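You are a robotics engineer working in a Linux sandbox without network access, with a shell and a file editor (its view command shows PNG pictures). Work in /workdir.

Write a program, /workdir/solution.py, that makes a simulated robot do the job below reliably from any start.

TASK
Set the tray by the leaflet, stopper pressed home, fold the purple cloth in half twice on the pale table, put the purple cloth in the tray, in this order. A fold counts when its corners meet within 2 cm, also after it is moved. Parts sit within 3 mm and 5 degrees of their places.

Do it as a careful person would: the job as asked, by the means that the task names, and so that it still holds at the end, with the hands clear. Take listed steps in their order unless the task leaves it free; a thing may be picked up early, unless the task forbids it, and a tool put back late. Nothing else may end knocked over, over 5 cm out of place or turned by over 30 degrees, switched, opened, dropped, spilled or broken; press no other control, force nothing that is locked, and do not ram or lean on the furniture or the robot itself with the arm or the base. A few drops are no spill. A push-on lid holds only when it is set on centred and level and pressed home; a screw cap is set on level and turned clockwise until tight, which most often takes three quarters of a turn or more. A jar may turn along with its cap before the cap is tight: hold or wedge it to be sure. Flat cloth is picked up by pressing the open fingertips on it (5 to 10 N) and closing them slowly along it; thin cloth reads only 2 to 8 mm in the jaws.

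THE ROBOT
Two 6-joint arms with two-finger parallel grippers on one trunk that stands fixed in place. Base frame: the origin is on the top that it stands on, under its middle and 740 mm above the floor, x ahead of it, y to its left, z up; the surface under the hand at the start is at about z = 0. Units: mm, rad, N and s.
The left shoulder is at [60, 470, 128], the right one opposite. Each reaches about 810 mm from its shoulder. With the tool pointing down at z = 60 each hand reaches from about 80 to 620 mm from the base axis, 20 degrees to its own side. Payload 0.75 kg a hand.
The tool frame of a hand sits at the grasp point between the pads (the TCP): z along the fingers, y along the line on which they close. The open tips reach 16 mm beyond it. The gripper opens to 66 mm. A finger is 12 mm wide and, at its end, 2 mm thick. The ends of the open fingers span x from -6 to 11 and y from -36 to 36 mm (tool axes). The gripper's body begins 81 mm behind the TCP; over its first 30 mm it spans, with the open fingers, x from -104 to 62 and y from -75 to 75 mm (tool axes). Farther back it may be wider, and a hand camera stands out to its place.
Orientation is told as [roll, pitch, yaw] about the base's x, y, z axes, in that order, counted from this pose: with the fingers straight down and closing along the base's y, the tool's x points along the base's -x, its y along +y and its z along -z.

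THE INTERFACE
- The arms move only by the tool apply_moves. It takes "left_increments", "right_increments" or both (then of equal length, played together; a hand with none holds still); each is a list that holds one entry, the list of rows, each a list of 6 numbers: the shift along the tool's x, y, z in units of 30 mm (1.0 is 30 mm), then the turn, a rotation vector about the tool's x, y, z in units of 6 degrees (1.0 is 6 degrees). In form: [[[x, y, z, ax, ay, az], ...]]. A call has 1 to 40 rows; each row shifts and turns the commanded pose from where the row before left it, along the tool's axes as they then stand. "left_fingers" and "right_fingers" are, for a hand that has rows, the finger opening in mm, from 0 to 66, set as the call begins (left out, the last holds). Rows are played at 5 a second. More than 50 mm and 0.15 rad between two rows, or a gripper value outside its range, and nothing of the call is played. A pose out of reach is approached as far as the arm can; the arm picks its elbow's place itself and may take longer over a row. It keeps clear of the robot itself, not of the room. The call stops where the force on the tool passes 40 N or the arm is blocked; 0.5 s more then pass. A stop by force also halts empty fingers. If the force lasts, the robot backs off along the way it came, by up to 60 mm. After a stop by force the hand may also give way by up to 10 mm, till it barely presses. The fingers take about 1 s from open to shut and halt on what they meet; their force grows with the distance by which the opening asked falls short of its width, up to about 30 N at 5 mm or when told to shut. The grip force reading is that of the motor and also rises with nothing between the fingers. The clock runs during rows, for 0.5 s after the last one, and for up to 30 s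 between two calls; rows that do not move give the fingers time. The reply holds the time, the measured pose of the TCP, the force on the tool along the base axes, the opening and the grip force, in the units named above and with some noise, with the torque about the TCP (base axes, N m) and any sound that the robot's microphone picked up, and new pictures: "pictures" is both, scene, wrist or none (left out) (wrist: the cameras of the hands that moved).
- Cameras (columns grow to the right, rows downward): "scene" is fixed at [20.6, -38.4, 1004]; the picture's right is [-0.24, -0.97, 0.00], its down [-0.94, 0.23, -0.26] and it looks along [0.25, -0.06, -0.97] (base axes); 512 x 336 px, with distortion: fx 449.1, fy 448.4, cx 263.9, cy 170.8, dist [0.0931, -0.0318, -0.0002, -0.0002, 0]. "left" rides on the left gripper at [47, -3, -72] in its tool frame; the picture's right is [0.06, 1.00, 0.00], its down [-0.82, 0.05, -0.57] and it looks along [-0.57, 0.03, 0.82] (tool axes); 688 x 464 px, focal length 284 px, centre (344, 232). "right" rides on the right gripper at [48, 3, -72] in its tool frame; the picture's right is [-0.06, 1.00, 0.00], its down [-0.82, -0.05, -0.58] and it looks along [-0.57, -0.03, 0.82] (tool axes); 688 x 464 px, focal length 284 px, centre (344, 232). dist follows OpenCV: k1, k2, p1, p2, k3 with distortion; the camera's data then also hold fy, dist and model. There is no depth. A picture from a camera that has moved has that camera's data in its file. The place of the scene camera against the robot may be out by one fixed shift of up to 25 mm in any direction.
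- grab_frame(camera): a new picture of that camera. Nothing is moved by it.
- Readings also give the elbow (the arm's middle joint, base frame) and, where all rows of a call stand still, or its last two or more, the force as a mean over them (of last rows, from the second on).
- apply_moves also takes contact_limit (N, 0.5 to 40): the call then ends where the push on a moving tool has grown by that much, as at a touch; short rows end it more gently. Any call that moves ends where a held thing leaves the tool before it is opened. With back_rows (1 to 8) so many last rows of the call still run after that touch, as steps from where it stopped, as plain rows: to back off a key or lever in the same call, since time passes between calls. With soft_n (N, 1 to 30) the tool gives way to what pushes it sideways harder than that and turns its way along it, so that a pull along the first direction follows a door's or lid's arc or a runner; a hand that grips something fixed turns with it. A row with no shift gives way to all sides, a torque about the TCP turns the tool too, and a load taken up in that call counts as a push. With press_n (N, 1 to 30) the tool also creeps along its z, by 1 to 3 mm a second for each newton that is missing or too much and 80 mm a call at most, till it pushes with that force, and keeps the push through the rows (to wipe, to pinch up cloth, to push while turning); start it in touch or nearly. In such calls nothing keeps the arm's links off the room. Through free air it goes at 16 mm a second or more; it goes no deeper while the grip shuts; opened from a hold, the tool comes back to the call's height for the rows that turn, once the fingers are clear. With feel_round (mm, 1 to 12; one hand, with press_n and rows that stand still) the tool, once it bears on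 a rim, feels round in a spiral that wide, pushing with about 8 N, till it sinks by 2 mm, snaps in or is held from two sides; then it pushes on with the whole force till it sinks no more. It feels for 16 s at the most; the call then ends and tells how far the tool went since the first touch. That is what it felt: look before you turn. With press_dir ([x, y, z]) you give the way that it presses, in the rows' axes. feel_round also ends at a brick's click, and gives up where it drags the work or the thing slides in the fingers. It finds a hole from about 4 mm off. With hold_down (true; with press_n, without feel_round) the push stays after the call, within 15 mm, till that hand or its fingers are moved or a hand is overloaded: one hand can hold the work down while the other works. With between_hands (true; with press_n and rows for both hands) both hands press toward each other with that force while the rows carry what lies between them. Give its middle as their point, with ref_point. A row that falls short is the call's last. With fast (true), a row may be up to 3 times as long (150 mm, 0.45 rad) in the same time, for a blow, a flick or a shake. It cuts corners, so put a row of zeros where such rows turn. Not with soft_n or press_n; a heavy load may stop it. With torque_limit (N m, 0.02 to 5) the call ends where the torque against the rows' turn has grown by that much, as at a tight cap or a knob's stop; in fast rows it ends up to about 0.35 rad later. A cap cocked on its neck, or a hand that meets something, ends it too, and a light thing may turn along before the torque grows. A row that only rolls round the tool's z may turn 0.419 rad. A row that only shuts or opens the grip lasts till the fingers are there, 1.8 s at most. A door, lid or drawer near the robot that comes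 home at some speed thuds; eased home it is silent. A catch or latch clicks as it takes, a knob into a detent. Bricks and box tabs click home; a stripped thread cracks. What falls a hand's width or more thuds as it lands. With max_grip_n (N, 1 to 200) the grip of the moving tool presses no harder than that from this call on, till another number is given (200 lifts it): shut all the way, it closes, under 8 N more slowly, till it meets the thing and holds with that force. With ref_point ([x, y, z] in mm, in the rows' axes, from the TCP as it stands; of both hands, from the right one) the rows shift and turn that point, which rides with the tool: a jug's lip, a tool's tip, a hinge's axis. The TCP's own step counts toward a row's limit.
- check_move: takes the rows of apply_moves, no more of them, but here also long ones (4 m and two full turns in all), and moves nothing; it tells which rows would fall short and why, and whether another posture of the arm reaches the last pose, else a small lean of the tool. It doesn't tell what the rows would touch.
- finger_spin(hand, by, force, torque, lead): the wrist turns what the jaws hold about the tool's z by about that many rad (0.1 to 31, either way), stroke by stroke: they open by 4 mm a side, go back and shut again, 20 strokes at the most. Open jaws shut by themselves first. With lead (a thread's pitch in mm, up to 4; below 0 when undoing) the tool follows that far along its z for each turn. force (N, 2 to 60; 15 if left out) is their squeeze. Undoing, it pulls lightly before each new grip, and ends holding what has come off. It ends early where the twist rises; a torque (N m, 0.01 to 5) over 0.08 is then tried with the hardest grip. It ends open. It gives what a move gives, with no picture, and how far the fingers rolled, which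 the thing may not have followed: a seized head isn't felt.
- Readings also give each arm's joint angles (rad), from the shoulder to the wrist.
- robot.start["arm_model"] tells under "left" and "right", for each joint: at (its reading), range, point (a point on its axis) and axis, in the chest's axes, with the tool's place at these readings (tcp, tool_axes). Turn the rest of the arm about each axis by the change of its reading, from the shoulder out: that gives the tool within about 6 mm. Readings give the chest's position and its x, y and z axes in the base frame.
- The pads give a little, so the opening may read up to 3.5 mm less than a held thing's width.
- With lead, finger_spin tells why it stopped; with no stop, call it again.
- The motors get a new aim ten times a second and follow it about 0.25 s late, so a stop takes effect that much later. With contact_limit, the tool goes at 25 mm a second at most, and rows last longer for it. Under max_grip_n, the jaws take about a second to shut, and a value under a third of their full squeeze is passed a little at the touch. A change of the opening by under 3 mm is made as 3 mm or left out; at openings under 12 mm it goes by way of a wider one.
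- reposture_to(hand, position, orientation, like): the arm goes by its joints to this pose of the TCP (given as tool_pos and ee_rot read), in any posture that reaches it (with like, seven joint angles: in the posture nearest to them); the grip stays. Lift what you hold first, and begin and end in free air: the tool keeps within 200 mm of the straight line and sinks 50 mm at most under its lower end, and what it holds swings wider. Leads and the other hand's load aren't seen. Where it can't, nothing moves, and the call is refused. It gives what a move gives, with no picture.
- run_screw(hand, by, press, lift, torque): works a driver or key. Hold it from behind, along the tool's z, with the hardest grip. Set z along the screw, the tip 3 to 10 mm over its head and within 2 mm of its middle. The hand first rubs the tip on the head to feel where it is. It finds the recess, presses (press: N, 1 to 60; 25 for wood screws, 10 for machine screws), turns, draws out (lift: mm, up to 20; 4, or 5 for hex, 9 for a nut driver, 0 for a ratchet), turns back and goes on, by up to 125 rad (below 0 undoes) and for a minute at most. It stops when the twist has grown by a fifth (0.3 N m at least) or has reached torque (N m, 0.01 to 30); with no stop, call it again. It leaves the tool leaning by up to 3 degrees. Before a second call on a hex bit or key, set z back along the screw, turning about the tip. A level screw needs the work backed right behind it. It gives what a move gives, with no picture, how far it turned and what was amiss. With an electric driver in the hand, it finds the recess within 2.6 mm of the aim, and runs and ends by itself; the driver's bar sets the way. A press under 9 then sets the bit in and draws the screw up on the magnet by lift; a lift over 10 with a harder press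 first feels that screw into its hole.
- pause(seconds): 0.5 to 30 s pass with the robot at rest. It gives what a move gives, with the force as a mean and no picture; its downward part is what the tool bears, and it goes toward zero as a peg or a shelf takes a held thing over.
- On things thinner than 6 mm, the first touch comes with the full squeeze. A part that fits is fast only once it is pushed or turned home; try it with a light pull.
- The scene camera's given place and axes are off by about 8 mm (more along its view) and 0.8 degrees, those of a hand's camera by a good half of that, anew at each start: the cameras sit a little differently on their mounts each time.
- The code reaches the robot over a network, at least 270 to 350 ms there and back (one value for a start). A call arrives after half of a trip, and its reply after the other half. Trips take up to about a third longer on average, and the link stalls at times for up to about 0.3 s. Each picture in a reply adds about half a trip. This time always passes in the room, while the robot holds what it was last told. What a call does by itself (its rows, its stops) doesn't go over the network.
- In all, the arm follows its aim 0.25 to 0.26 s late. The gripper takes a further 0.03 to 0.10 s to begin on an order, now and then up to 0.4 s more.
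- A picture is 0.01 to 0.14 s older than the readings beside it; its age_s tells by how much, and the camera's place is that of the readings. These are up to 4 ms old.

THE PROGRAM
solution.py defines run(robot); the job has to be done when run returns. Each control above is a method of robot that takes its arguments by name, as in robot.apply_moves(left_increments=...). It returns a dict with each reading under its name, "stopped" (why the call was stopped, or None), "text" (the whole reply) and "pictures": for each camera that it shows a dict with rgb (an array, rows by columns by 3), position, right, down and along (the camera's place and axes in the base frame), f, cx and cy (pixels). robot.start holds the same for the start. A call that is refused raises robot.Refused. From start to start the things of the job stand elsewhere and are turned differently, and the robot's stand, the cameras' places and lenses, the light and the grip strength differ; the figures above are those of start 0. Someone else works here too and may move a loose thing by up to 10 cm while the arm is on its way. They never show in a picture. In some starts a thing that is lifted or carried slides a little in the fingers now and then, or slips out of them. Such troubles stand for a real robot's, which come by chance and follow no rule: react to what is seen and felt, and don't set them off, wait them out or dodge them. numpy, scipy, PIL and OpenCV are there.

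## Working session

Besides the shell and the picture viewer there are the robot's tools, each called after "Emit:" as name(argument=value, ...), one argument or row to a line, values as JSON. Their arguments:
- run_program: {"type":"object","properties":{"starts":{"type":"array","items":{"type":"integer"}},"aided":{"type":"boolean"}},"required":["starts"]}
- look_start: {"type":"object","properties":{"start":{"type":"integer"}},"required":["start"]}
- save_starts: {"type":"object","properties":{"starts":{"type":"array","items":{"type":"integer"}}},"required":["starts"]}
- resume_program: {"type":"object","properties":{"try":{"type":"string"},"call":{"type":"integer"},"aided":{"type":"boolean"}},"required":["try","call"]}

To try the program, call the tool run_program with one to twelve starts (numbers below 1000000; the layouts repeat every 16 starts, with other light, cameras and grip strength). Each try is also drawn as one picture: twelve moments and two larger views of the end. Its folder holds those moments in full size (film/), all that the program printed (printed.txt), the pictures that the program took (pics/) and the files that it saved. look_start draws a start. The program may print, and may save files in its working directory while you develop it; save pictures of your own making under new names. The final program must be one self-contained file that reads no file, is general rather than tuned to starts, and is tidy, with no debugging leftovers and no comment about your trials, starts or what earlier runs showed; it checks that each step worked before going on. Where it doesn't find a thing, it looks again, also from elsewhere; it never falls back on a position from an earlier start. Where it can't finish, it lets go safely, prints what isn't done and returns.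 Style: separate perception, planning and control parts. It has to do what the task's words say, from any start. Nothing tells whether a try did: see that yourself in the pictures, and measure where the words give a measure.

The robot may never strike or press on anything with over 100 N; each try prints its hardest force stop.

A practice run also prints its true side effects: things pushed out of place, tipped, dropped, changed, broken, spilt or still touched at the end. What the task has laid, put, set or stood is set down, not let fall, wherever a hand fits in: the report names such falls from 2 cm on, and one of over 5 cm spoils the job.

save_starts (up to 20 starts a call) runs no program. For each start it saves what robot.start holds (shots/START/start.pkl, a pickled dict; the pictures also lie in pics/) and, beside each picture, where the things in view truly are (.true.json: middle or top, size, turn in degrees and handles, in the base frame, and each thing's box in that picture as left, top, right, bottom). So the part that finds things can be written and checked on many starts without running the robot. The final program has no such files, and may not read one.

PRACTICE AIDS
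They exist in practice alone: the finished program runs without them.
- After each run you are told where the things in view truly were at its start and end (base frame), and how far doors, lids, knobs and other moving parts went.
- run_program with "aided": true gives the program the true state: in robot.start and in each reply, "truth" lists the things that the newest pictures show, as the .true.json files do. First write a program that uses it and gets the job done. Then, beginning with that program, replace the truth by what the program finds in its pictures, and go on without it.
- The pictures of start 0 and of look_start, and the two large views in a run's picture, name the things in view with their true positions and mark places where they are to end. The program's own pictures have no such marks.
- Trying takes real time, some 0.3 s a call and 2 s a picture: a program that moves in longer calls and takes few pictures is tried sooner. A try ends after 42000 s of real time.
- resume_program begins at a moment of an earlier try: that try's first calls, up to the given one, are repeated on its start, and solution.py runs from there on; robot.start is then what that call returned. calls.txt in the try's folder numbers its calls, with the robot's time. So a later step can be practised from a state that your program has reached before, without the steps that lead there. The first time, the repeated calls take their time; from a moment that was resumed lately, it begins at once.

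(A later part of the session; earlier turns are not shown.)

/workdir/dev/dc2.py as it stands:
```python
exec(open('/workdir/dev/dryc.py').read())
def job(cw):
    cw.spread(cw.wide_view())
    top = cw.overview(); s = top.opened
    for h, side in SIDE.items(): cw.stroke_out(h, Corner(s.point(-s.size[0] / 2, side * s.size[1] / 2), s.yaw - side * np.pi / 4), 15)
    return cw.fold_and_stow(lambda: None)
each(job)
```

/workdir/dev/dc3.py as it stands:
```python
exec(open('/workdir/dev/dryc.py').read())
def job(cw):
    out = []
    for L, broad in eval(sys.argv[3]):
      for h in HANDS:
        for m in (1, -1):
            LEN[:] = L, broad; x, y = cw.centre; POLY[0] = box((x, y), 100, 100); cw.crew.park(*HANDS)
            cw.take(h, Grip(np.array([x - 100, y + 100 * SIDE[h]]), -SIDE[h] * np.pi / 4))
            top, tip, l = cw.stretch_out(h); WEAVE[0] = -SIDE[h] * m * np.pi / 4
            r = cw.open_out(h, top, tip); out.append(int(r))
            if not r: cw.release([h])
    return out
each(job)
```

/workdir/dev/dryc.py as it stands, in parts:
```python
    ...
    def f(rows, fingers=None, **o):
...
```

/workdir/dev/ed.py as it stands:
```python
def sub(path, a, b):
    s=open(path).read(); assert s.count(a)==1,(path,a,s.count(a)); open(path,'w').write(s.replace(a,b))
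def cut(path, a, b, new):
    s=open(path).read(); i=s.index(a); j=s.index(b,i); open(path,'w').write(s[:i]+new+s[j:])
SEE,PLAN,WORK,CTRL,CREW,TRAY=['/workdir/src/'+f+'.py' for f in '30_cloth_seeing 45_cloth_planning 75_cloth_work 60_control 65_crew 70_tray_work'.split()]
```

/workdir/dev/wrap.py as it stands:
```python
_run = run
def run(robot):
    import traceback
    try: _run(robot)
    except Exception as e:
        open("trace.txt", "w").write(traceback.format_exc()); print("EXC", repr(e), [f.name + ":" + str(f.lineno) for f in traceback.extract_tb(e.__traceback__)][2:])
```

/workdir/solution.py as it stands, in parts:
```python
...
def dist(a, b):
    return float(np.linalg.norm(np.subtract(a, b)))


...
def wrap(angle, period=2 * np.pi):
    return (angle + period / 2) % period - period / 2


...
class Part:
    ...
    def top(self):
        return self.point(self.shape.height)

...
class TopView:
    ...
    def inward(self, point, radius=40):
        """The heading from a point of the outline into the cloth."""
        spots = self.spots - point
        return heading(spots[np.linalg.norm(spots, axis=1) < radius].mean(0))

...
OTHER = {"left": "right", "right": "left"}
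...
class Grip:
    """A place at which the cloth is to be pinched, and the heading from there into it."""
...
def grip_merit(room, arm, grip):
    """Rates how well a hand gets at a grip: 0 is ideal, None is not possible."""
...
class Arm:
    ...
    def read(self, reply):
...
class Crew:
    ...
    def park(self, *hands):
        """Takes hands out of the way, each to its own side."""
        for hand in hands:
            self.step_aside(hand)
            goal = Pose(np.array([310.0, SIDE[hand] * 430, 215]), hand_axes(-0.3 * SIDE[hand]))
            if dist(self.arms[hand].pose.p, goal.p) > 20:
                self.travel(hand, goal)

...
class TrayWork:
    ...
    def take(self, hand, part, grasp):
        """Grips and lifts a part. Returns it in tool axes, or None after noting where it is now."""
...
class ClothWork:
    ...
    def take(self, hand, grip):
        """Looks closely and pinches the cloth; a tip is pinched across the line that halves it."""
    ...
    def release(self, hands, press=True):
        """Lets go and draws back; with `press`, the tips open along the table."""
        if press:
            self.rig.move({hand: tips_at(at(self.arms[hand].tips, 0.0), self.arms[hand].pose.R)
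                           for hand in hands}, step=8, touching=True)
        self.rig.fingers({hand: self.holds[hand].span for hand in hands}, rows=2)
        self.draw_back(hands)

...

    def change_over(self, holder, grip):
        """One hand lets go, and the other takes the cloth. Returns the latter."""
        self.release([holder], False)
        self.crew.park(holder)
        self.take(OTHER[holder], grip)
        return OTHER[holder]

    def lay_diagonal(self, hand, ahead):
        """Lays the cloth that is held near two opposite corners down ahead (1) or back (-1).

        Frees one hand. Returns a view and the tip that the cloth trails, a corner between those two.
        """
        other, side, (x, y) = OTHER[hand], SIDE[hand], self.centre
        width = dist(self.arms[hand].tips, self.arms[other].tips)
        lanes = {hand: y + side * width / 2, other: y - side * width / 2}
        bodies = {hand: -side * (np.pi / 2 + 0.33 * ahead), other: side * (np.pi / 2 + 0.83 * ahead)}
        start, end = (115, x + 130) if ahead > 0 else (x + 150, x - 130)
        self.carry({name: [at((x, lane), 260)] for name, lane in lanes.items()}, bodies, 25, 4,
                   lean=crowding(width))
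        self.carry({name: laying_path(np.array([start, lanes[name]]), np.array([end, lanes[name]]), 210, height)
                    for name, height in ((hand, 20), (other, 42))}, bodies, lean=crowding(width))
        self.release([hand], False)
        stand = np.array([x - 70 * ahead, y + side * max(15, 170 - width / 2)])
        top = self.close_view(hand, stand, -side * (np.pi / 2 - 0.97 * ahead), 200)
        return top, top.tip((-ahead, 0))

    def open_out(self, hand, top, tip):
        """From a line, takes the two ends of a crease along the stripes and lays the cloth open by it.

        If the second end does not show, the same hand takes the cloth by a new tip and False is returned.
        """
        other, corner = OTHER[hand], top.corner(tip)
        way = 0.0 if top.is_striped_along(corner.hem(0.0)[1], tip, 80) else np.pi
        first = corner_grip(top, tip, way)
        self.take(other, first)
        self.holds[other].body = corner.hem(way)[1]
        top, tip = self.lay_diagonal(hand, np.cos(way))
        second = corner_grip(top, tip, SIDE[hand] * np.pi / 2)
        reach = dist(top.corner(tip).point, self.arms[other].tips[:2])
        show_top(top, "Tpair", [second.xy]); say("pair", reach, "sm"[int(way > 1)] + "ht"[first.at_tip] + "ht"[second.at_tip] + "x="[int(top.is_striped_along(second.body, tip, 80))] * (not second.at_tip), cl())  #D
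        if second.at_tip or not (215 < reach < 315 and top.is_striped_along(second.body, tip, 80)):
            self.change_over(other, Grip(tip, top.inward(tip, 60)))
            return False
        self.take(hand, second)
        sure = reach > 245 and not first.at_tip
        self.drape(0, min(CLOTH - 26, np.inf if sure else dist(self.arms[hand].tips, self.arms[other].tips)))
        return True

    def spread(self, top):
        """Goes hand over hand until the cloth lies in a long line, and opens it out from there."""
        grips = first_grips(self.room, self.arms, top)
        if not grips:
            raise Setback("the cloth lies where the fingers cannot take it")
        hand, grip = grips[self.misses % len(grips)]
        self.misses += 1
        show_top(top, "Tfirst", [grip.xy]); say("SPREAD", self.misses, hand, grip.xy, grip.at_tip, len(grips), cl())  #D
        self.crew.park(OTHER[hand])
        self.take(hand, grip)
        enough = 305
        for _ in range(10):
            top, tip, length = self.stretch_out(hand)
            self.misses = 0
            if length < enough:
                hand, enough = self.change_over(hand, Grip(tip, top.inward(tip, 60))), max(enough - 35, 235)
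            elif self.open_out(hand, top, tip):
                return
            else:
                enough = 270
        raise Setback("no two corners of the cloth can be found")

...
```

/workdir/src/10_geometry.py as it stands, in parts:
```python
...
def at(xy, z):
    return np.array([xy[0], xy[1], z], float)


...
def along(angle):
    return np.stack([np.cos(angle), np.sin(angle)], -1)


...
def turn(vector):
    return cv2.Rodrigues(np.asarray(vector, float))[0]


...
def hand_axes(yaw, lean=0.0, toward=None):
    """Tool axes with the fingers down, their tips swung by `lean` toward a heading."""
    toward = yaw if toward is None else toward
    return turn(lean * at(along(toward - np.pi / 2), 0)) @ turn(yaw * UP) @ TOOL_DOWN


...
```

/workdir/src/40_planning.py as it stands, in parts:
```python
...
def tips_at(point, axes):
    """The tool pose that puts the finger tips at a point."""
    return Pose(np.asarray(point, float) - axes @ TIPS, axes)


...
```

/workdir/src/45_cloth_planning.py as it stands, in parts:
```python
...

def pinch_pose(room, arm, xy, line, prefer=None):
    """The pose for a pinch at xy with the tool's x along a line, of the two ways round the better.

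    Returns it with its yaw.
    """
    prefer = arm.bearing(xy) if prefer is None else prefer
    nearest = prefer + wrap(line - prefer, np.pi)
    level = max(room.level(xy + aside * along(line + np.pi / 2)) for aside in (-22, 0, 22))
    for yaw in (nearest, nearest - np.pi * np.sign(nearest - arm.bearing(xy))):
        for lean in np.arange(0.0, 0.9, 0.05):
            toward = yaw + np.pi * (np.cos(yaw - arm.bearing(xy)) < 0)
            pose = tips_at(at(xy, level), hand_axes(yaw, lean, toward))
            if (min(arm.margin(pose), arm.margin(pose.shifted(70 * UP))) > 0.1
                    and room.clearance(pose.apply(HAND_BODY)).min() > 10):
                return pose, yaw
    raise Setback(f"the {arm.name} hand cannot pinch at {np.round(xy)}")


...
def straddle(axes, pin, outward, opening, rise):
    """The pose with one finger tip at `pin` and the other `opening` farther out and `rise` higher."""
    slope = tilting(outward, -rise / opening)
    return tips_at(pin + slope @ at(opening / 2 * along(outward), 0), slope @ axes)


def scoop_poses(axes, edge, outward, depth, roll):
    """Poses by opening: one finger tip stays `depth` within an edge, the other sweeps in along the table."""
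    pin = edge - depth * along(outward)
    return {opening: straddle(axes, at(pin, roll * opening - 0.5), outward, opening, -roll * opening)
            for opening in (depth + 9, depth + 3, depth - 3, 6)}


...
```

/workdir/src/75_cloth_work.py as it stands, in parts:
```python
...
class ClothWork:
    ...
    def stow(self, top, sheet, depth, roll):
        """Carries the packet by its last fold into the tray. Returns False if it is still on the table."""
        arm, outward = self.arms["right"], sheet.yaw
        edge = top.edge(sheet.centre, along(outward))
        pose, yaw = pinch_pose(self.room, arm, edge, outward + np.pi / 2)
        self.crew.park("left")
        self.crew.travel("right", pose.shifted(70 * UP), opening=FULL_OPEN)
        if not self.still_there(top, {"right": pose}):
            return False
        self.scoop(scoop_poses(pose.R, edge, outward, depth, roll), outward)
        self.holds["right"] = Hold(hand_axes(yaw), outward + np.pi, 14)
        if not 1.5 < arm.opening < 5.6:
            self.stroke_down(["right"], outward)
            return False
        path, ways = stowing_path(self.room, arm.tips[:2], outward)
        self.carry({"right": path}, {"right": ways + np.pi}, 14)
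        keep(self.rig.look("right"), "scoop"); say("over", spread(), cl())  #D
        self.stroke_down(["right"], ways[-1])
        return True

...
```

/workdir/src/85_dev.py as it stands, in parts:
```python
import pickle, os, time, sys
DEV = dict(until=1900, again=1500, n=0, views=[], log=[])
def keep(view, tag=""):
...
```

```bash
cd /workdir && cat > /tmp/p4.py <<'EOF'
exec(open('dev/ed.py').read())
cut(WORK, '    def change_over(self', '    def lay_diagonal(', '''    def change_over(self, holder, grip):
        """One hand lets go, and the other takes the cloth if it can. Returns the hand that holds it then."""
        taker = holder if grip_merit(self.room, self.arms[OTHER[holder]], grip) is None else OTHER[holder]
        self.release([holder], False)
        self.crew.park(OTHER[taker])
        self.take(taker, grip)
        return taker

''')
sub(WORK,'''        If the second end does not show, the same hand takes the cloth by a new tip and False is returned.
''','''        If the second end does not show, the cloth is taken by a new tip; the hand on it is returned.
''')
sub(WORK,'''            self.change_over(other, Grip(tip, top.inward(tip, 60)))
            return False
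''','''            return self.change_over(other, Grip(tip, top.inward(tip, 60)))
''')
sub(WORK,'''else dist(self.arms[hand].tips, self.arms[other].tips)))
        return True
''','''else dist(self.arms[hand].tips, self.arms[other].tips)))
        return None
''')
sub(WORK,'''            elif self.open_out(hand, top, tip):
                return
            else:
                enough = 270
''','''            else:
                hand, enough = self.open_out(hand, top, tip), 270
            if not hand:
                return
''')
sub('src/85_dev.py','until=1900, again=1500','until=6500, again=0')
EOF
python3 /tmp/p4.py; cat > make.py <<'EOF'
"""usage: make.py light|final"""
import sys, glob, re, py_compile
final = sys.argv[1] == "final"
files = [f for f in sorted(glob.glob('/workdir/src/*.py')) if not (final and '/8' in f[12:])]
text = "".join(open(f).read().rstrip("\n") + "\n\n\n" for f in files)
out = []
for line in text.split("\n"):
    if line.rstrip().endswith("#D"):
        if final: continue
        line = re.sub(r'keep\(self\.rig\.look\([^)]*\), "\w+"\)', 'pass', line)
        line = re.sub(r'; rest > 1 and scene\(.*\)', '', line)
    out.append(line)
text = re.sub(r"\n{4,}", "\n\n\n", "\n".join(out)).rstrip("\n") + "\n"
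if not final: text += open('/workdir/dev/wrap.py').read()
open('/workdir/solution.py', 'w').write(text); py_compile.compile('/workdir/solution.py', doraise=True)
print(len(text.split("\n")), "lines")
EOF
python3 make.py final; python3 -m pyflakes solution.py 2>&1 | head; grep -n "DEV\|say(\|keep(" solution.py | head; python3 make.py light; grep -n "#D" solution.py | grep "rig.look\|scene(" | head -3; python3 dev/dc2.py "range(16)" q 2>&1 | tail -18 | cut -c1-150; python3 dev/dc3.py "range(16)" q "[(355,1),(235,0)]" 2>&1 | tail -18 | cut -c1-150
```

```text
2865 lines
python3.13: No module named pyflakes
453:    def _keep(self, good):
471:        self._keep(self.errors < 3.5)
3013 lines
0 ok None [275. -35.] 2050 [20, 1] [['fold', 'drape', 'carry', ('left', 'pole', array([141.,  63., 140.]))], ['stow', 'stroke_down', ('right', 'tray',
1 ok None [275.  -5.] 2055 [22, 9] []
2 ok None [275.  -5.] 2054 [21, 9] [['fold', 'drape', 'carry', ('right', 'pole', array([142., -81., 125.]))]]
3 ok None [275. -10.] 2056 [23, 9] []
4 ok None [275. -50.] 2054 [23, 9] []
5 ok None [275. -55.] 2056 [23, 10] []
6 ok None [275.   5.] 2051 [22, 9] []
7 EXC Setback('the right hand cannot reach [329.  24.  79.]') ['fold_and_stow:2845', 'stow:2818', 'scoop:2799', 'touch_down:2445', 'route:1368']
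8 ok None [275.   0.] 2058 [21, 10] [['fold', 'drape', 'carry', ('right', 'pole', array([142., -78., 123.]))]]
9 ok None [275.  20.] 2056 [22, 9] []
10 ok None [275. -10.] 2055 [23, 9] []
11 ok None [275.  10.] 2054 [22, 11] []
12 ok None [275. -60.] 2054 [22, 5] [['spread', 'open_out', 'lay_diagonal', 'release', 'fingers', ('right', 'tray', array([ 406., -221.,   20.]))]]
13 ok None [275.   0.] 2053 [21, 9] [['fold', 'drape', 'carry', ('right', 'pole', array([141., -76., 125.]))]]
14 ok None [270.6 -10. ] 2044 [23, 4] [['stow', 'stroke_down', ('right', 'tray', array([ 308., -391.,   16.]))]]
15 ok None [275. -10.] 2049 [22, 9] []
0 EXC TypeError("int() argument must be a string, a bytes-like object or a real number, not 'NoneType'") []
1 EXC TypeError("int() argument must be a string, a bytes-like object or a real number, not 'NoneType'") []
2 EXC TypeError("int() argument must be a string, a bytes-like object or a real number, not 'NoneType'") []
3 EXC TypeError("int() argument must be a string, a bytes-like object or a real number, not 'NoneType'") []
4 EXC TypeError("int() argument must be a string, a bytes-like object or a real number, not 'NoneType'") []
5 EXC TypeError("int() argument must be a string, a bytes-like object or a real number, not 'NoneType'") []
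6 EXC TypeError("int() argument must be a string, a bytes-like object or a real number, not 'NoneType'") []
7 EXC TypeError("int() argument must be a string, a bytes-like object or a real number, not 'NoneType'") []
8 EXC TypeError("int() argument must be a string, a bytes-like object or a real number, not 'NoneType'") []
9 EXC TypeError("int() argument must be a string, a bytes-like object or a real number, not 'NoneType'") []
10 EXC TypeError("int() argument must be a string, a bytes-like object or a real number, not 'NoneType'") []
11 EXC TypeError("int() argument must be a string, a bytes-like object or a real number, not 'NoneType'") []
12 EXC TypeError("int() argument must be a string, a bytes-like object or a real number, not 'NoneType'") []
13 EXC TypeError("int() argument must be a string, a bytes-like object or a real number, not 'NoneType'") []
14 EXC TypeError("int() argument must be a string, a bytes-like object or a real number, not 'NoneType'") []
15 EXC TypeError("int() argument must be a string, a bytes-like object or a real number, not 'NoneType'") []
```

```bash
cd /workdir && cat > /tmp/p5.py <<'EOF'
exec(open('dev/ed.py').read())
sub(PLAN,'def pinch_pose(room, arm, xy, line, prefer=None):','def pinch_pose(room, arm, xy, line, prefer=None, roll=0.0):')
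sub(PLAN,'pose = tips_at(at(xy, level), hand_axes(yaw, lean, toward))','pose = tips_at(at(xy, level), turn(roll * at(along(line), 0)) @ hand_axes(yaw, lean, toward))')
sub(PLAN,'''    pin = edge - depth * along(outward)
    return {opening: straddle(axes, at(pin, roll * opening - 0.5), outward, opening, -roll * opening)
''','''    pin, way = at(edge - depth * along(outward), -0.5), at(np.cos(roll) * along(outward), np.sin(roll))
    return {opening: tips_at(pin + opening / 2 * way, axes)
''')
sub(WORK,'pinch_pose(self.room, arm, edge, outward + np.pi / 2)','pinch_pose(self.room, arm, edge, outward + np.pi / 2, roll=roll)')
EOF
python3 /tmp/p5.py; python3 make.py light; grep -n "open_out" dev/dc3.py | cut -c1-200; sed -i 's/int(cw.open_out(\([^;]*\)))/int(not cw.open_out(\1))/; s/int(ok)/int(not ok)/' dev/dc3.py; python3 dev/dc2.py "[7,9,11]" q 2>&1 | tail -18 | cut -c1-150; python3 dev/dc3.py "range(0,16,2)" q "[(355,1),(235,0)]" 2>&1 | tail -18 | cut -c1-150
```

```text
3013 lines
10:            r = cw.open_out(h, top, tip); out.append(int(r))
7 ok None [275.  20.] 2039 [22, 9] []
9 ok None [275.  20.] 2053 [22, 9] []
11 ok None [275.  10.] 2049 [22, 11] []
0 EXC TypeError("int() argument must be a string, a bytes-like object or a real number, not 'NoneType'") []
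2 EXC TypeError("int() argument must be a string, a bytes-like object or a real number, not 'NoneType'") []
4 EXC TypeError("int() argument must be a string, a bytes-like object or a real number, not 'NoneType'") []
6 EXC TypeError("int() argument must be a string, a bytes-like object or a real number, not 'NoneType'") []
8 EXC TypeError("int() argument must be a string, a bytes-like object or a real number, not 'NoneType'") []
10 EXC TypeError("int() argument must be a string, a bytes-like object or a real number, not 'NoneType'") []
12 EXC TypeError("int() argument must be a string, a bytes-like object or a real number, not 'NoneType'") []
14 EXC TypeError("int() argument must be a string, a bytes-like object or a real number, not 'NoneType'") []
```

```bash
cd /workdir && sed -i 's/out.append(int(r))/out.append(int(not r))/' dev/dc3.py; python3 dev/dc3.py "range(0,16,2)" q "[(355,1),(235,0)]" 2>&1 | tail -18 | cut -c1-120; python3 make.py light
```

```text
0 EXC KeyError('left') ['release:2559']
2 EXC KeyError('left') ['release:2559']
4 EXC KeyError('left') ['release:2559']
6 EXC KeyError('left') ['release:2559']
8 EXC KeyError('left') ['release:2559']
10 EXC KeyError('left') ['release:2559']
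12 EXC KeyError('left') ['release:2559']
14 EXC KeyError('left') ['release:2559']
3013 lines
```

```bash
cd /workdir && cat dev/dc3.py | cut -c1-260
```

```text
exec(open('/workdir/dev/dryc.py').read())
def job(cw):
    out = []
    for L, broad in eval(sys.argv[3]):
      for h in HANDS:
        for m in (1, -1):
            LEN[:] = L, broad; x, y = cw.centre; POLY[0] = box((x, y), 100, 100); cw.crew.park(*HANDS)
            cw.take(h, Grip(np.array([x - 100, y + 100 * SIDE[h]]), -SIDE[h] * np.pi / 4))
            top, tip, l = cw.stretch_out(h); WEAVE[0] = -SIDE[h] * m * np.pi / 4
            r = cw.open_out(h, top, tip); out.append(int(not r))
            if not r: cw.release([h])
    return out
each(job)
```

```bash
cd /workdir && sed -i 's/if not r: cw.release(\[h\])/if r: cw.release([r])/' dev/dc3.py; python3 dev/dc3.py "range(0,16,3)" q "[(355,1),(235,0)]" 2>&1 | tail -18 | cut -c1-120; python3 make.py light; cp -r src /tmp/src_082
```

```text
0 ok [1, 1, 1, 1, 0, 1, 1, 0] [275. -35.] 4290 [43, 11] []
3 ok [1, 1, 1, 1, 1, 1, 0, 1] [275. -10.] 4378 [42, 18] []
6 ok [1, 1, 1, 1, 1, 0, 1, 1] [275.   5.] 4575 [41, 13] []
9 ok [1, 1, 1, 1, 1, 0, 1, 1] [275.  20.] 4422 [41, 14] []
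12 ok [1, 1, 1, 1, 1, 1, 1, 1] [275. -60.] 4549 [42, 5] [['open_out', 'lay_diagonal', 'release', 'fingers', ('right', 't
15 ok [1, 1, 1, 1, 1, 0, 0, 0] [275. -10.] 4135 [40, 12] []
3013 lines
```

Emit:
run_program(
  starts=[96,98,99,102,104,107,109,110],
)

```text
start 96: the program ran to its end; ended at 1814 s after 642 calls; force stops 0; side effects: none; picture: runs/082_start96/film.png
truly, at the start (base frame, mm): compress tray middle [321.0, -365.0, 11.0], turned -94.0 degrees; teal flask middle [435.0, 15.0, 36.0], turned 173.0 degrees; dipping bowl middle [394.0, 180.0, 25.0], turned 92.0 degrees; cork stopper middle [317.0, 234.0, 21.0], turned -66.0 degrees; purple cloth middle [379.0, -24.0, 21.0], its own corners [[407.0, 13.0, 3.0], [388.0, -100.0, 1.0], [336.0, 37.0, 21.0], [369.0, 98.0, 2.0]], 22% lying open; pale table top [335.0, -60.0, 0.0], turned -90.0 degrees; tray top [324.0, -320.0, 8.0], turned -94.0 degrees; small board middle [308.0, 230.0, 10.0], turned -66.0 degrees; leaflet middle [593.0, -53.0, 133.0], turned -95.0 degrees; yellow t-shirt middle [323.0, 445.0, 35.0], its own corners (two of the hem, then the upper outer ends) [[262.0, 443.0, 2.0], [320.0, 448.0, 1.0], [357.0, 352.0, 1.0], [280.0, 516.0, 1.0]], the middle of its top edge [407.0, 431.0, 2.0], 19% lying open
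truly, at the end (base frame, mm): compress tray middle [321.0, -365.0, 11.0], turned -94.0 degrees; teal flask middle [366.0, -470.0, 44.0], turned 114.0 degrees; dipping bowl middle [269.0, -464.0, 29.0], turned 32.0 degrees; cork stopper middle [366.0, -470.0, 81.0], turned -169.0 degrees; purple cloth middle [316.0, -338.0, 12.0], its own corners [[382.0, -269.0, 24.0], [383.0, -269.0, 23.0], [386.0, -271.0, 23.0], [388.0, -276.0, 17.0]], 25% lying open; pale table top [335.0, -60.0, 0.0], turned -90.0 degrees; tray top [324.0, -320.0, 8.0], turned -94.0 degrees; yellow t-shirt middle [323.0, 445.0, 35.0], its own corners (two of the hem, then the upper outer ends) [[262.0, 443.0, 2.0], [320.0, 448.0, 1.0], [357.0, 352.0, 1.0], [280.0, 516.0, 1.0]], the middle of its top edge [407.0, 431.0, 2.0], 19% lying open; small board middle [307.0, 231.0, 10.0], turned -66.0 degrees

start 98: the program ran to its end; ended at 6616 s after 2217 calls; force stops 0; side effects: none; picture: runs/082_start98/film.png
truly, at the start (base frame, mm): compress tray middle [313.0, -361.0, 11.0], turned -87.0 degrees; teal flask middle [424.0, -4.0, 36.0], turned 23.0 degrees; dipping bowl middle [205.0, 243.0, 29.0], turned -119.0 degrees; cork stopper middle [318.0, 243.0, 21.0], turned -94.0 degrees; purple cloth middle [326.0, -6.0, 20.0], its own corners [[344.0, 39.0, 3.0], [346.0, -89.0, 1.0], [331.0, 1.0, 36.0], [295.0, 84.0, 1.0]], 26% lying open; pale table top [335.0, -60.0, 0.0], turned -90.0 degrees; tray top [311.0, -317.0, 8.0], turned -87.0 degrees; small board middle [308.0, 243.0, 10.0], turned -94.0 degrees; leaflet middle [615.0, -70.0, 133.0], turned -92.0 degrees; yellow t-shirt middle [323.0, 445.0, 35.0], its own corners (two of the hem, then the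 upper outer ends) [[262.0, 443.0, 2.0], [320.0, 448.0, 1.0], [357.0, 352.0, 1.0], [280.0, 516.0, 1.0]], the middle of its top edge [407.0, 431.0, 2.0], 19% lying open
truly, at the end (base frame, mm): compress tray middle [313.0, -361.0, 11.0], turned -87.0 degrees; teal flask middle [370.0, -461.0, 44.0], turned -50.0 degrees; dipping bowl middle [273.0, -465.0, 29.0], turned 107.0 degrees; cork stopper middle [370.0, -461.0, 81.0], turned 163.0 degrees; purple cloth middle [396.0, -1.0, 12.0], its own corners [[388.0, 148.0, 8.0], [427.0, 97.0, 13.0], [413.0, -112.0, 2.0], [346.0, -80.0, 1.0]], 28% lying open; pale table top [335.0, -60.0, 0.0], turned -90.0 degrees; tray top [311.0, -316.0, 8.0], turned -87.0 degrees; yellow t-shirt middle [324.0, 445.0, 34.0], its own corners (two of the hem, then the upper outer ends) [[262.0, 443.0, 2.0], [320.0, 448.0, 1.0], [357.0, 352.0, 1.0], [280.0, 516.0, 1.0]], the middle of its top edge [407.0, 431.0, 2.0], 19% lying open; small board middle [307.0, 244.0, 10.0], turned -94.0 degrees
Not done: folding the cloth and putting it in the tray (the cloth is not folded twice and in the tray).

start 99: the program ran to its end; ended at 6554 s after 2324 calls; force stops 0; side effects: none; picture: runs/082_start99/film.png
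truly, at the start (base frame, mm): compress tray middle [347.0, -368.0, 11.0], turned -87.0 degrees; teal flask middle [365.0, 183.0, 44.0], turned 147.0 degrees; dipping bowl middle [443.0, 32.0, 21.0], turned 80.0 degrees; cork stopper middle [338.0, 238.0, 21.0], turned -93.0 degrees; purple cloth middle [350.0, 4.0, 19.0], its own corners [[378.0, 50.0, 1.0], [365.0, -74.0, 1.0], [311.0, 62.0, 22.0], [327.0, 128.0, 2.0]], 23% lying open; pale table top [335.0, -60.0, 0.0], turned -90.0 degrees; tray top [344.0, -323.0, 8.0], turned -87.0 degrees; small board middle [328.0, 239.0, 10.0], turned -93.0 degrees; leaflet middle [616.0, -52.0, 133.0], turned -92.0 degrees; yellow t-shirt middle [324.0, 445.0, 35.0], its own corners (two of the hem, then the upper outer ends) [[263.0, 443.0, 2.0], [320.0, 448.0, 1.0], [357.0, 352.0, 1.0], [280.0, 516.0, 1.0]], the middle of its top edge [407.0, 431.0, 2.0], 19% lying open
truly, at the end (base frame, mm): compress tray middle [347.0, -368.0, 11.0], turned -87.0 degrees; teal flask middle [405.0, -467.0, 44.0], turned 88.0 degrees; dipping bowl middle [308.0, -472.0, 29.0], turned -68.0 degrees; cork stopper middle [405.0, -467.0, 81.0], turned 164.0 degrees; purple cloth middle [343.0, -27.0, 7.0], its own corners [[443.0, -139.0, 1.0], [328.0, -113.0, 8.0], [176.0, 69.0, 1.0], [424.0, 110.0, 10.0]], 68% lying open; pale table top [335.0, -60.0, 0.0], turned -90.0 degrees; tray top [344.0, -323.0, 8.0], turned -87.0 degrees; yellow t-shirt middle [324.0, 445.0, 35.0], its own corners (two of the hem, then the upper outer ends) [[263.0, 443.0, 2.0], [320.0, 448.0, 1.0], [357.0, 352.0, 1.0], [280.0, 516.0, 1.0]], the middle of its top edge [407.0, 431.0, 2.0], 19% lying open; small board middle [328.0, 239.0, 10.0], turned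 -93.0 degrees
Not done: folding the cloth and putting it in the tray (the cloth is not folded twice and in the tray).

start 102: the program ran to its end; ended at 6901 s after 2500 calls; force stops 0; side effects: none; picture: runs/082_start102/film.png
truly, at the start (base frame, mm): compress tray middle [289.0, -338.0, 11.0], turned -94.0 degrees; teal flask middle [332.0, 104.0, 36.0], turned 133.0 degrees; dipping bowl middle [149.0, 269.0, 25.0], turned 61.0 degrees; cork stopper middle [290.0, 248.0, 21.0], turned -93.0 degrees; purple cloth middle [324.0, -19.0, 17.0], its own corners [[377.0, -7.0, 3.0], [376.0, -104.0, 1.0], [297.0, 26.0, 27.0], [298.0, 79.0, 4.0]], 25% lying open; pale table top [285.0, -60.0, 0.0], turned -90.0 degrees; tray top [293.0, -294.0, 8.0], turned -94.0 degrees; small board middle [280.0, 248.0, 10.0], turned -93.0 degrees; leaflet middle [578.0, -62.0, 133.0], turned -89.0 degrees; yellow t-shirt middle [273.0, 445.0, 35.0], its own corners (two of the hem, then the upper outer ends) [[212.0, 443.0, 2.0], [270.0, 448.0, 1.0], [307.0, 352.0, 1.0], [230.0, 516.0, 1.0]], the middle of its top edge [357.0, 431.0, 2.0], 19% lying open
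truly, at the end (base frame, mm): compress tray middle [290.0, -338.0, 11.0], turned -94.0 degrees; teal flask middle [335.0, -444.0, 44.0], turned -4.0 degrees; dipping bowl middle [238.0, -437.0, 29.0], turned -10.0 degrees; cork stopper middle [335.0, -444.0, 81.0], turned 164.0 degrees; purple cloth middle [377.0, 124.0, 7.0], its own corners [[362.0, 239.0, 13.0], [250.0, 226.0, 22.0], [277.0, -41.0, 1.0], [457.0, 4.0, 3.0]], 68% lying open; pale table top [285.0, -60.0, 0.0], turned -90.0 degrees; tray top [293.0, -294.0, 8.0], turned -94.0 degrees; yellow t-shirt middle [273.0, 445.0, 35.0], its own corners (two of the hem, then the upper outer ends) [[212.0, 443.0, 2.0], [270.0, 448.0, 1.0], [307.0, 352.0, 1.0], [230.0, 516.0, 1.0]], the middle of its top edge [357.0, 431.0, 2.0], 19% lying open; small board middle [275.0, 265.0, 10.0], turned -93.0 degrees
Not done: folding the cloth and putting it in the tray (the cloth is not folded twice and in the tray).

start 104: the program ran to its end; ended at 833 s after 312 calls; force stops 0; side effects: none; picture: runs/082_start104/film.png
truly, at the start (base frame, mm): compress tray middle [332.0, -377.0, 11.0], turned -99.0 degrees; teal flask middle [454.0, -149.0, 36.0], turned -117.0 degrees; dipping bowl middle [176.0, 245.0, 21.0], turned 144.0 degrees; cork stopper middle [359.0, 259.0, 21.0], turned -89.0 degrees; purple cloth middle [405.0, -44.0, 20.0], its own corners [[431.0, 1.0, 3.0], [444.0, -118.0, 1.0], [374.0, 3.0, 26.0], [368.0, 70.0, 3.0]], 24% lying open; pale table top [335.0, -60.0, 0.0], turned -90.0 degrees; tray top [339.0, -332.0, 8.0], turned -99.0 degrees; small board middle [349.0, 259.0, 10.0], turned -89.0 degrees; leaflet middle [614.0, -38.0, 133.0], turned -94.0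 degrees; yellow t-shirt middle [323.0, 445.0, 35.0], its own corners (two of the hem, then the upper outer ends) [[262.0, 443.0, 2.0], [320.0, 448.0, 1.0], [357.0, 352.0, 1.0], [280.0, 516.0, 1.0]], the middle of its top edge [407.0, 431.0, 2.0], 19% lying open
truly, at the end (base frame, mm): compress tray middle [332.0, -377.0, 11.0], turned -99.0 degrees; teal flask middle [367.0, -486.0, 44.0], turned -147.0 degrees; dipping bowl middle [271.0, -470.0, 29.0], turned 99.0 degrees; cork stopper middle [367.0, -486.0, 81.0], turned 151.0 degrees; purple cloth middle [333.0, -323.0, 11.0], its own corners [[272.0, -246.0, 18.0], [274.0, -243.0, 10.0], [271.0, -245.0, 10.0], [270.0, -252.0, 9.0]], 26% lying open; pale table top [335.0, -60.0, 0.0], turned -90.0 degrees; tray top [339.0, -332.0, 8.0], turned -99.0 degrees; yellow t-shirt middle [323.0, 445.0, 35.0], its own corners (two of the hem, then the upper outer ends) [[262.0, 443.0, 2.0], [320.0, 448.0, 1.0], [357.0, 352.0, 1.0], [280.0, 516.0, 1.0]], the middle of its top edge [407.0, 431.0, 2.0], 19% lying open; small board middle [347.0, 260.0, 10.0], turned -89.0 degrees

start 107: the program ran to its end; ended at 957 s after 353 calls; force stops 0; side effects: none; picture: runs/082_start107/film.png
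truly, at the start (base frame, mm): compress tray middle [328.0, -339.0, 11.0], turned -98.0 degrees; teal flask middle [430.0, 79.0, 36.0], turned -140.0 degrees; dipping bowl middle [225.0, 318.0, 29.0], turned -139.0 degrees; cork stopper middle [319.0, 284.0, 21.0], turned -85.0 degrees; purple cloth middle [321.0, 78.0, 18.0], its own corners [[363.0, 110.0, 1.0], [337.0, -11.0, 1.0], [326.0, 122.0, 30.0], [320.0, 204.0, 3.0]], 24% lying open; pale table top [335.0, -10.0, 0.0], turned -90.0 degrees; tray top [334.0, -294.0, 8.0], turned -98.0 degrees; small board middle [309.0, 283.0, 10.0], turned -85.0 degrees; leaflet middle [611.0, -12.0, 133.0], turned -89.0 degrees; yellow t-shirt middle [324.0, 495.0, 35.0], its own corners (two of the hem, then the upper outer ends) [[263.0, 493.0, 2.0], [320.0, 498.0, 1.0], [357.0, 402.0, 1.0], [280.0, 566.0, 1.0]], the middle of its top edge [407.0, 481.0, 2.0], 19% lying open
truly, at the end (base frame, mm): compress tray middle [327.0, -338.0, 11.0], turned -98.0 degrees; teal flask middle [366.0, -447.0, 44.0], turned 115.0 degrees; dipping bowl middle [269.0, -434.0, 29.0], turned 161.0 degrees; cork stopper middle [366.0, -447.0, 81.0], turned 156.0 degrees; purple cloth middle [327.0, -286.0, 11.0], its own corners [[265.0, -206.0, 16.0], [268.0, -213.0, 17.0], [263.0, -214.0, 9.0], [270.0, -207.0, 9.0]], 26% lying open; pale table top [335.0, -10.0, 0.0], turned -90.0 degrees; tray top [333.0, -294.0, 8.0], turned -98.0 degrees; yellow t-shirt middle [324.0, 495.0, 35.0], its own corners (two of the hem, then the upper outer ends) [[263.0, 493.0, 2.0], [320.0, 498.0, 1.0], [357.0, 402.0, 1.0], [280.0, 566.0, 1.0]], the middle of its top edge [407.0, 481.0, 2.0], 19% lying open; small board middle [308.0, 284.0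, 10.0], turned -85.0 degrees

start 109: the program ran to its end; ended at 4183 s after 1498 calls; force stops 0; side effects: none; picture: runs/082_start109/film.png
truly, at the start (base frame, mm): compress tray middle [343.0, -385.0, 11.0], turned -85.0 degrees; teal flask middle [389.0, -100.0, 36.0], turned -127.0 degrees; dipping bowl middle [417.0, 54.0, 21.0], turned -152.0 degrees; cork stopper middle [354.0, 245.0, 21.0], turned -88.0 degrees; purple cloth middle [362.0, -15.0, 20.0], its own corners [[383.0, 25.0, 1.0], [371.0, -79.0, 1.0], [313.0, 38.0, 23.0], [337.0, 105.0, 1.0]], 24% lying open; pale table top [335.0, -60.0, 0.0], turned -90.0 degrees; tray top [339.0, -340.0, 8.0], turned -85.0 degrees; small board middle [344.0, 244.0, 10.0], turned -88.0 degrees; leaflet middle [620.0, -60.0, 133.0], turned -90.0 degrees; yellow t-shirt middle [323.0, 445.0, 35.0], its own corners (two of the hem, then the upper outer ends) [[262.0, 443.0, 2.0], [320.0, 448.0, 1.0], [357.0, 352.0, 1.0], [280.0, 516.0, 1.0]], the middle of its top edge [407.0, 431.0, 2.0], 19% lying open
truly, at the end (base frame, mm): compress tray middle [343.0, -385.0, 11.0], turned -85.0 degrees; teal flask middle [403.0, -482.0, 44.0], turned 83.0 degrees; dipping bowl middle [307.0, -490.0, 29.0], turned 42.0 degrees; cork stopper middle [403.0, -482.0, 81.0], turned 153.0 degrees; purple cloth middle [333.0, -335.0, 12.0], its own corners [[256.0, -273.0, 12.0], [257.0, -281.0, 12.0], [270.0, -273.0, 37.0], [273.0, -273.0, 10.0]], 26% lying open; pale table top [335.0, -60.0, 0.0], turned -90.0 degrees; tray top [339.0, -340.0, 8.0], turned -85.0 degrees; yellow t-shirt middle [323.0, 445.0, 35.0], its own corners (two of the hem, then the upper outer ends) [[262.0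, 443.0, 2.0], [320.0, 448.0, 1.0], [357.0, 352.0, 1.0], [280.0, 516.0, 1.0]], the middle of its top edge [407.0, 431.0, 2.0], 19% lying open; small board middle [343.0, 245.0, 10.0], turned -88.0 degrees

start 110: the program ran to its end; ended at 839 s after 314 calls; force stops 0; side effects: none; picture: runs/082_start110/film.png
truly, at the start (base frame, mm): compress tray middle [312.0, -353.0, 11.0], turned -91.0 degrees; teal flask middle [415.0, 35.0, 36.0], turned -99.0 degrees; dipping bowl middle [291.0, 94.0, 21.0], turned -151.0 degrees; cork stopper middle [314.0, 234.0, 21.0], turned -88.0 degrees; purple cloth middle [311.0, -47.0, 20.0], its own corners [[336.0, -8.0, 2.0], [360.0, -130.0, 1.0], [275.0, -9.0, 20.0], [278.0, 52.0, 1.0]], 25% lying open; pale table top [285.0, -60.0, 0.0], turned -90.0 degrees; tray top [313.0, -308.0, 8.0], turned -91.0 degrees; small board middle [304.0, 233.0, 10.0], turned -88.0 degrees; leaflet middle [558.0, -69.0, 133.0], turned -93.0 degrees; yellow t-shirt middle [273.0, 445.0, 35.0], its own corners (two of the hem, then the upper outer ends) [[212.0, 443.0, 2.0], [270.0, 448.0, 1.0], [307.0, 352.0, 1.0], [230.0, 516.0, 1.0]], the middle of its top edge [357.0, 431.0, 2.0], 19% lying open
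truly, at the end (base frame, mm): compress tray middle [312.0, -354.0, 11.0], turned -91.0 degrees; teal flask middle [362.0, -457.0, 44.0], turned 126.0 degrees; dipping bowl middle [265.0, -455.0, 29.0], turned -151.0 degrees; cork stopper middle [362.0, -457.0, 81.0], turned -178.0 degrees; purple cloth middle [306.0, -326.0, 11.0], its own corners [[238.0, -255.0, 24.0], [239.0, -254.0, 24.0], [238.0, -257.0, 11.0], [252.0, -260.0, 10.0]], 27% lying open; pale table top [285.0, -60.0, 0.0], turned -90.0 degrees; tray top [313.0, -309.0, 8.0], turned -91.0 degrees; yellow t-shirt middle [273.0, 445.0, 35.0], its own corners (two of the hem, then the upper outer ends) [[212.0, 443.0, 2.0], [270.0, 448.0, 1.0], [307.0, 352.0, 1.0], [230.0, 516.0, 1.0]], the middle of its top edge [357.0, 431.0, 2.0], 19% lying open; small board middle [304.0, 234.0, 10.0], turned -88.0 degrees
```

```bash
cd /workdir; ls; ls runs | tail -12; wc -l src/*; cat dev/s2.py
```

```text
__pycache__
build.sh
dev
kin0.py
last.sh
make.py
mont.py
pics
runs
shots
solution.py
src
start0
v
078_start95
079_start95
080_start95
081_start95
082_start102
082_start104
082_start107
082_start109
082_start110
082_start96
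082_start98
082_start99
   177 src/10_geometry.py
   299 src/20_calibration.py
   387 src/25_parts_seeing.py
   244 src/30_cloth_seeing.py
   275 src/40_planning.py
   259 src/45_cloth_planning.py
   243 src/60_control.py
   139 src/65_crew.py
   342 src/70_tray_work.py
   511 src/75_cloth_work.py
    74 src/85_dev.py
    14 src/86_common.py
    39 src/90_main.py
  3003 total
import sys,glob,re,numpy as np
# one compact line per attempt
for d in sorted(glob.glob(f'/workdir/runs/{sys.argv[1]}*'),key=lambda d:int(d.split('start')[-1])):
    out='== '+d.split('/')[-1]
    for l in open(d+'/log.txt'):
        w=l.split()
        if len(w)<3: continue
        k=w[2]; c=np.array([[int(v) for v in m] for m in re.findall(r'\((-?\d+) (-?\d+) (-?\d+)\)',l)]); br=[[float(x) for x in b.split()] for b in re.findall(r'\[([-\d. ]+)\]',l)]
        if k=='SPREAD': out+=f'\n {w[0]} {w[1]} '
        elif k=='TRAY': out+=f' tray {w[0]} {w[1]}'
        elif k=='line': out+=f" {w[3][0].upper()}{np.argmax(c[:,1]*(1 if w[3]=='left' else -1)) if len(c) else ''}:{w[4]}"
        elif k=='flank': out+='f'
        elif k=='pair': out+=f' P{w[3]}{w[4]}'
        elif k=='laid': out+=f' LAY{w[3]}@{w[0]}'
        elif k=='stroked': out+=' stroke'
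        elif k=='opened' and br[1][0]>170 and float(l.split(']')[2].split()[1])>.35: out+=f' O({br[1][0]:.0f}x{br[1][1]:.0f} {br[2][1]:.0f},{br[2][2]:.0f})'
        elif k=='sheet': out+=f" S{w[3]}@{w[0]}(ex {br[1][0]:.0f},{br[1][1]:.0f} sup {l.split(']')[2].split()[1]} c{max(br[2]):.0f} s{max(br[3]):.1f} T{'/'.join(re.findall(r'[0-9]+',l.split('TRUE')[-1])) if 'TRUE' in l else ''})"
        elif k=='scooped': out+=f" scoop{w[3]}"
        elif k in('SETBACK','DONE'): out+=' !'+' '.join(w[2+(k=='SETBACK'):])[:48]+'!'
        elif k=='[stop]': out+=' [stop '+' '.join(w[3:])[:25]+']'
    print(out)
```

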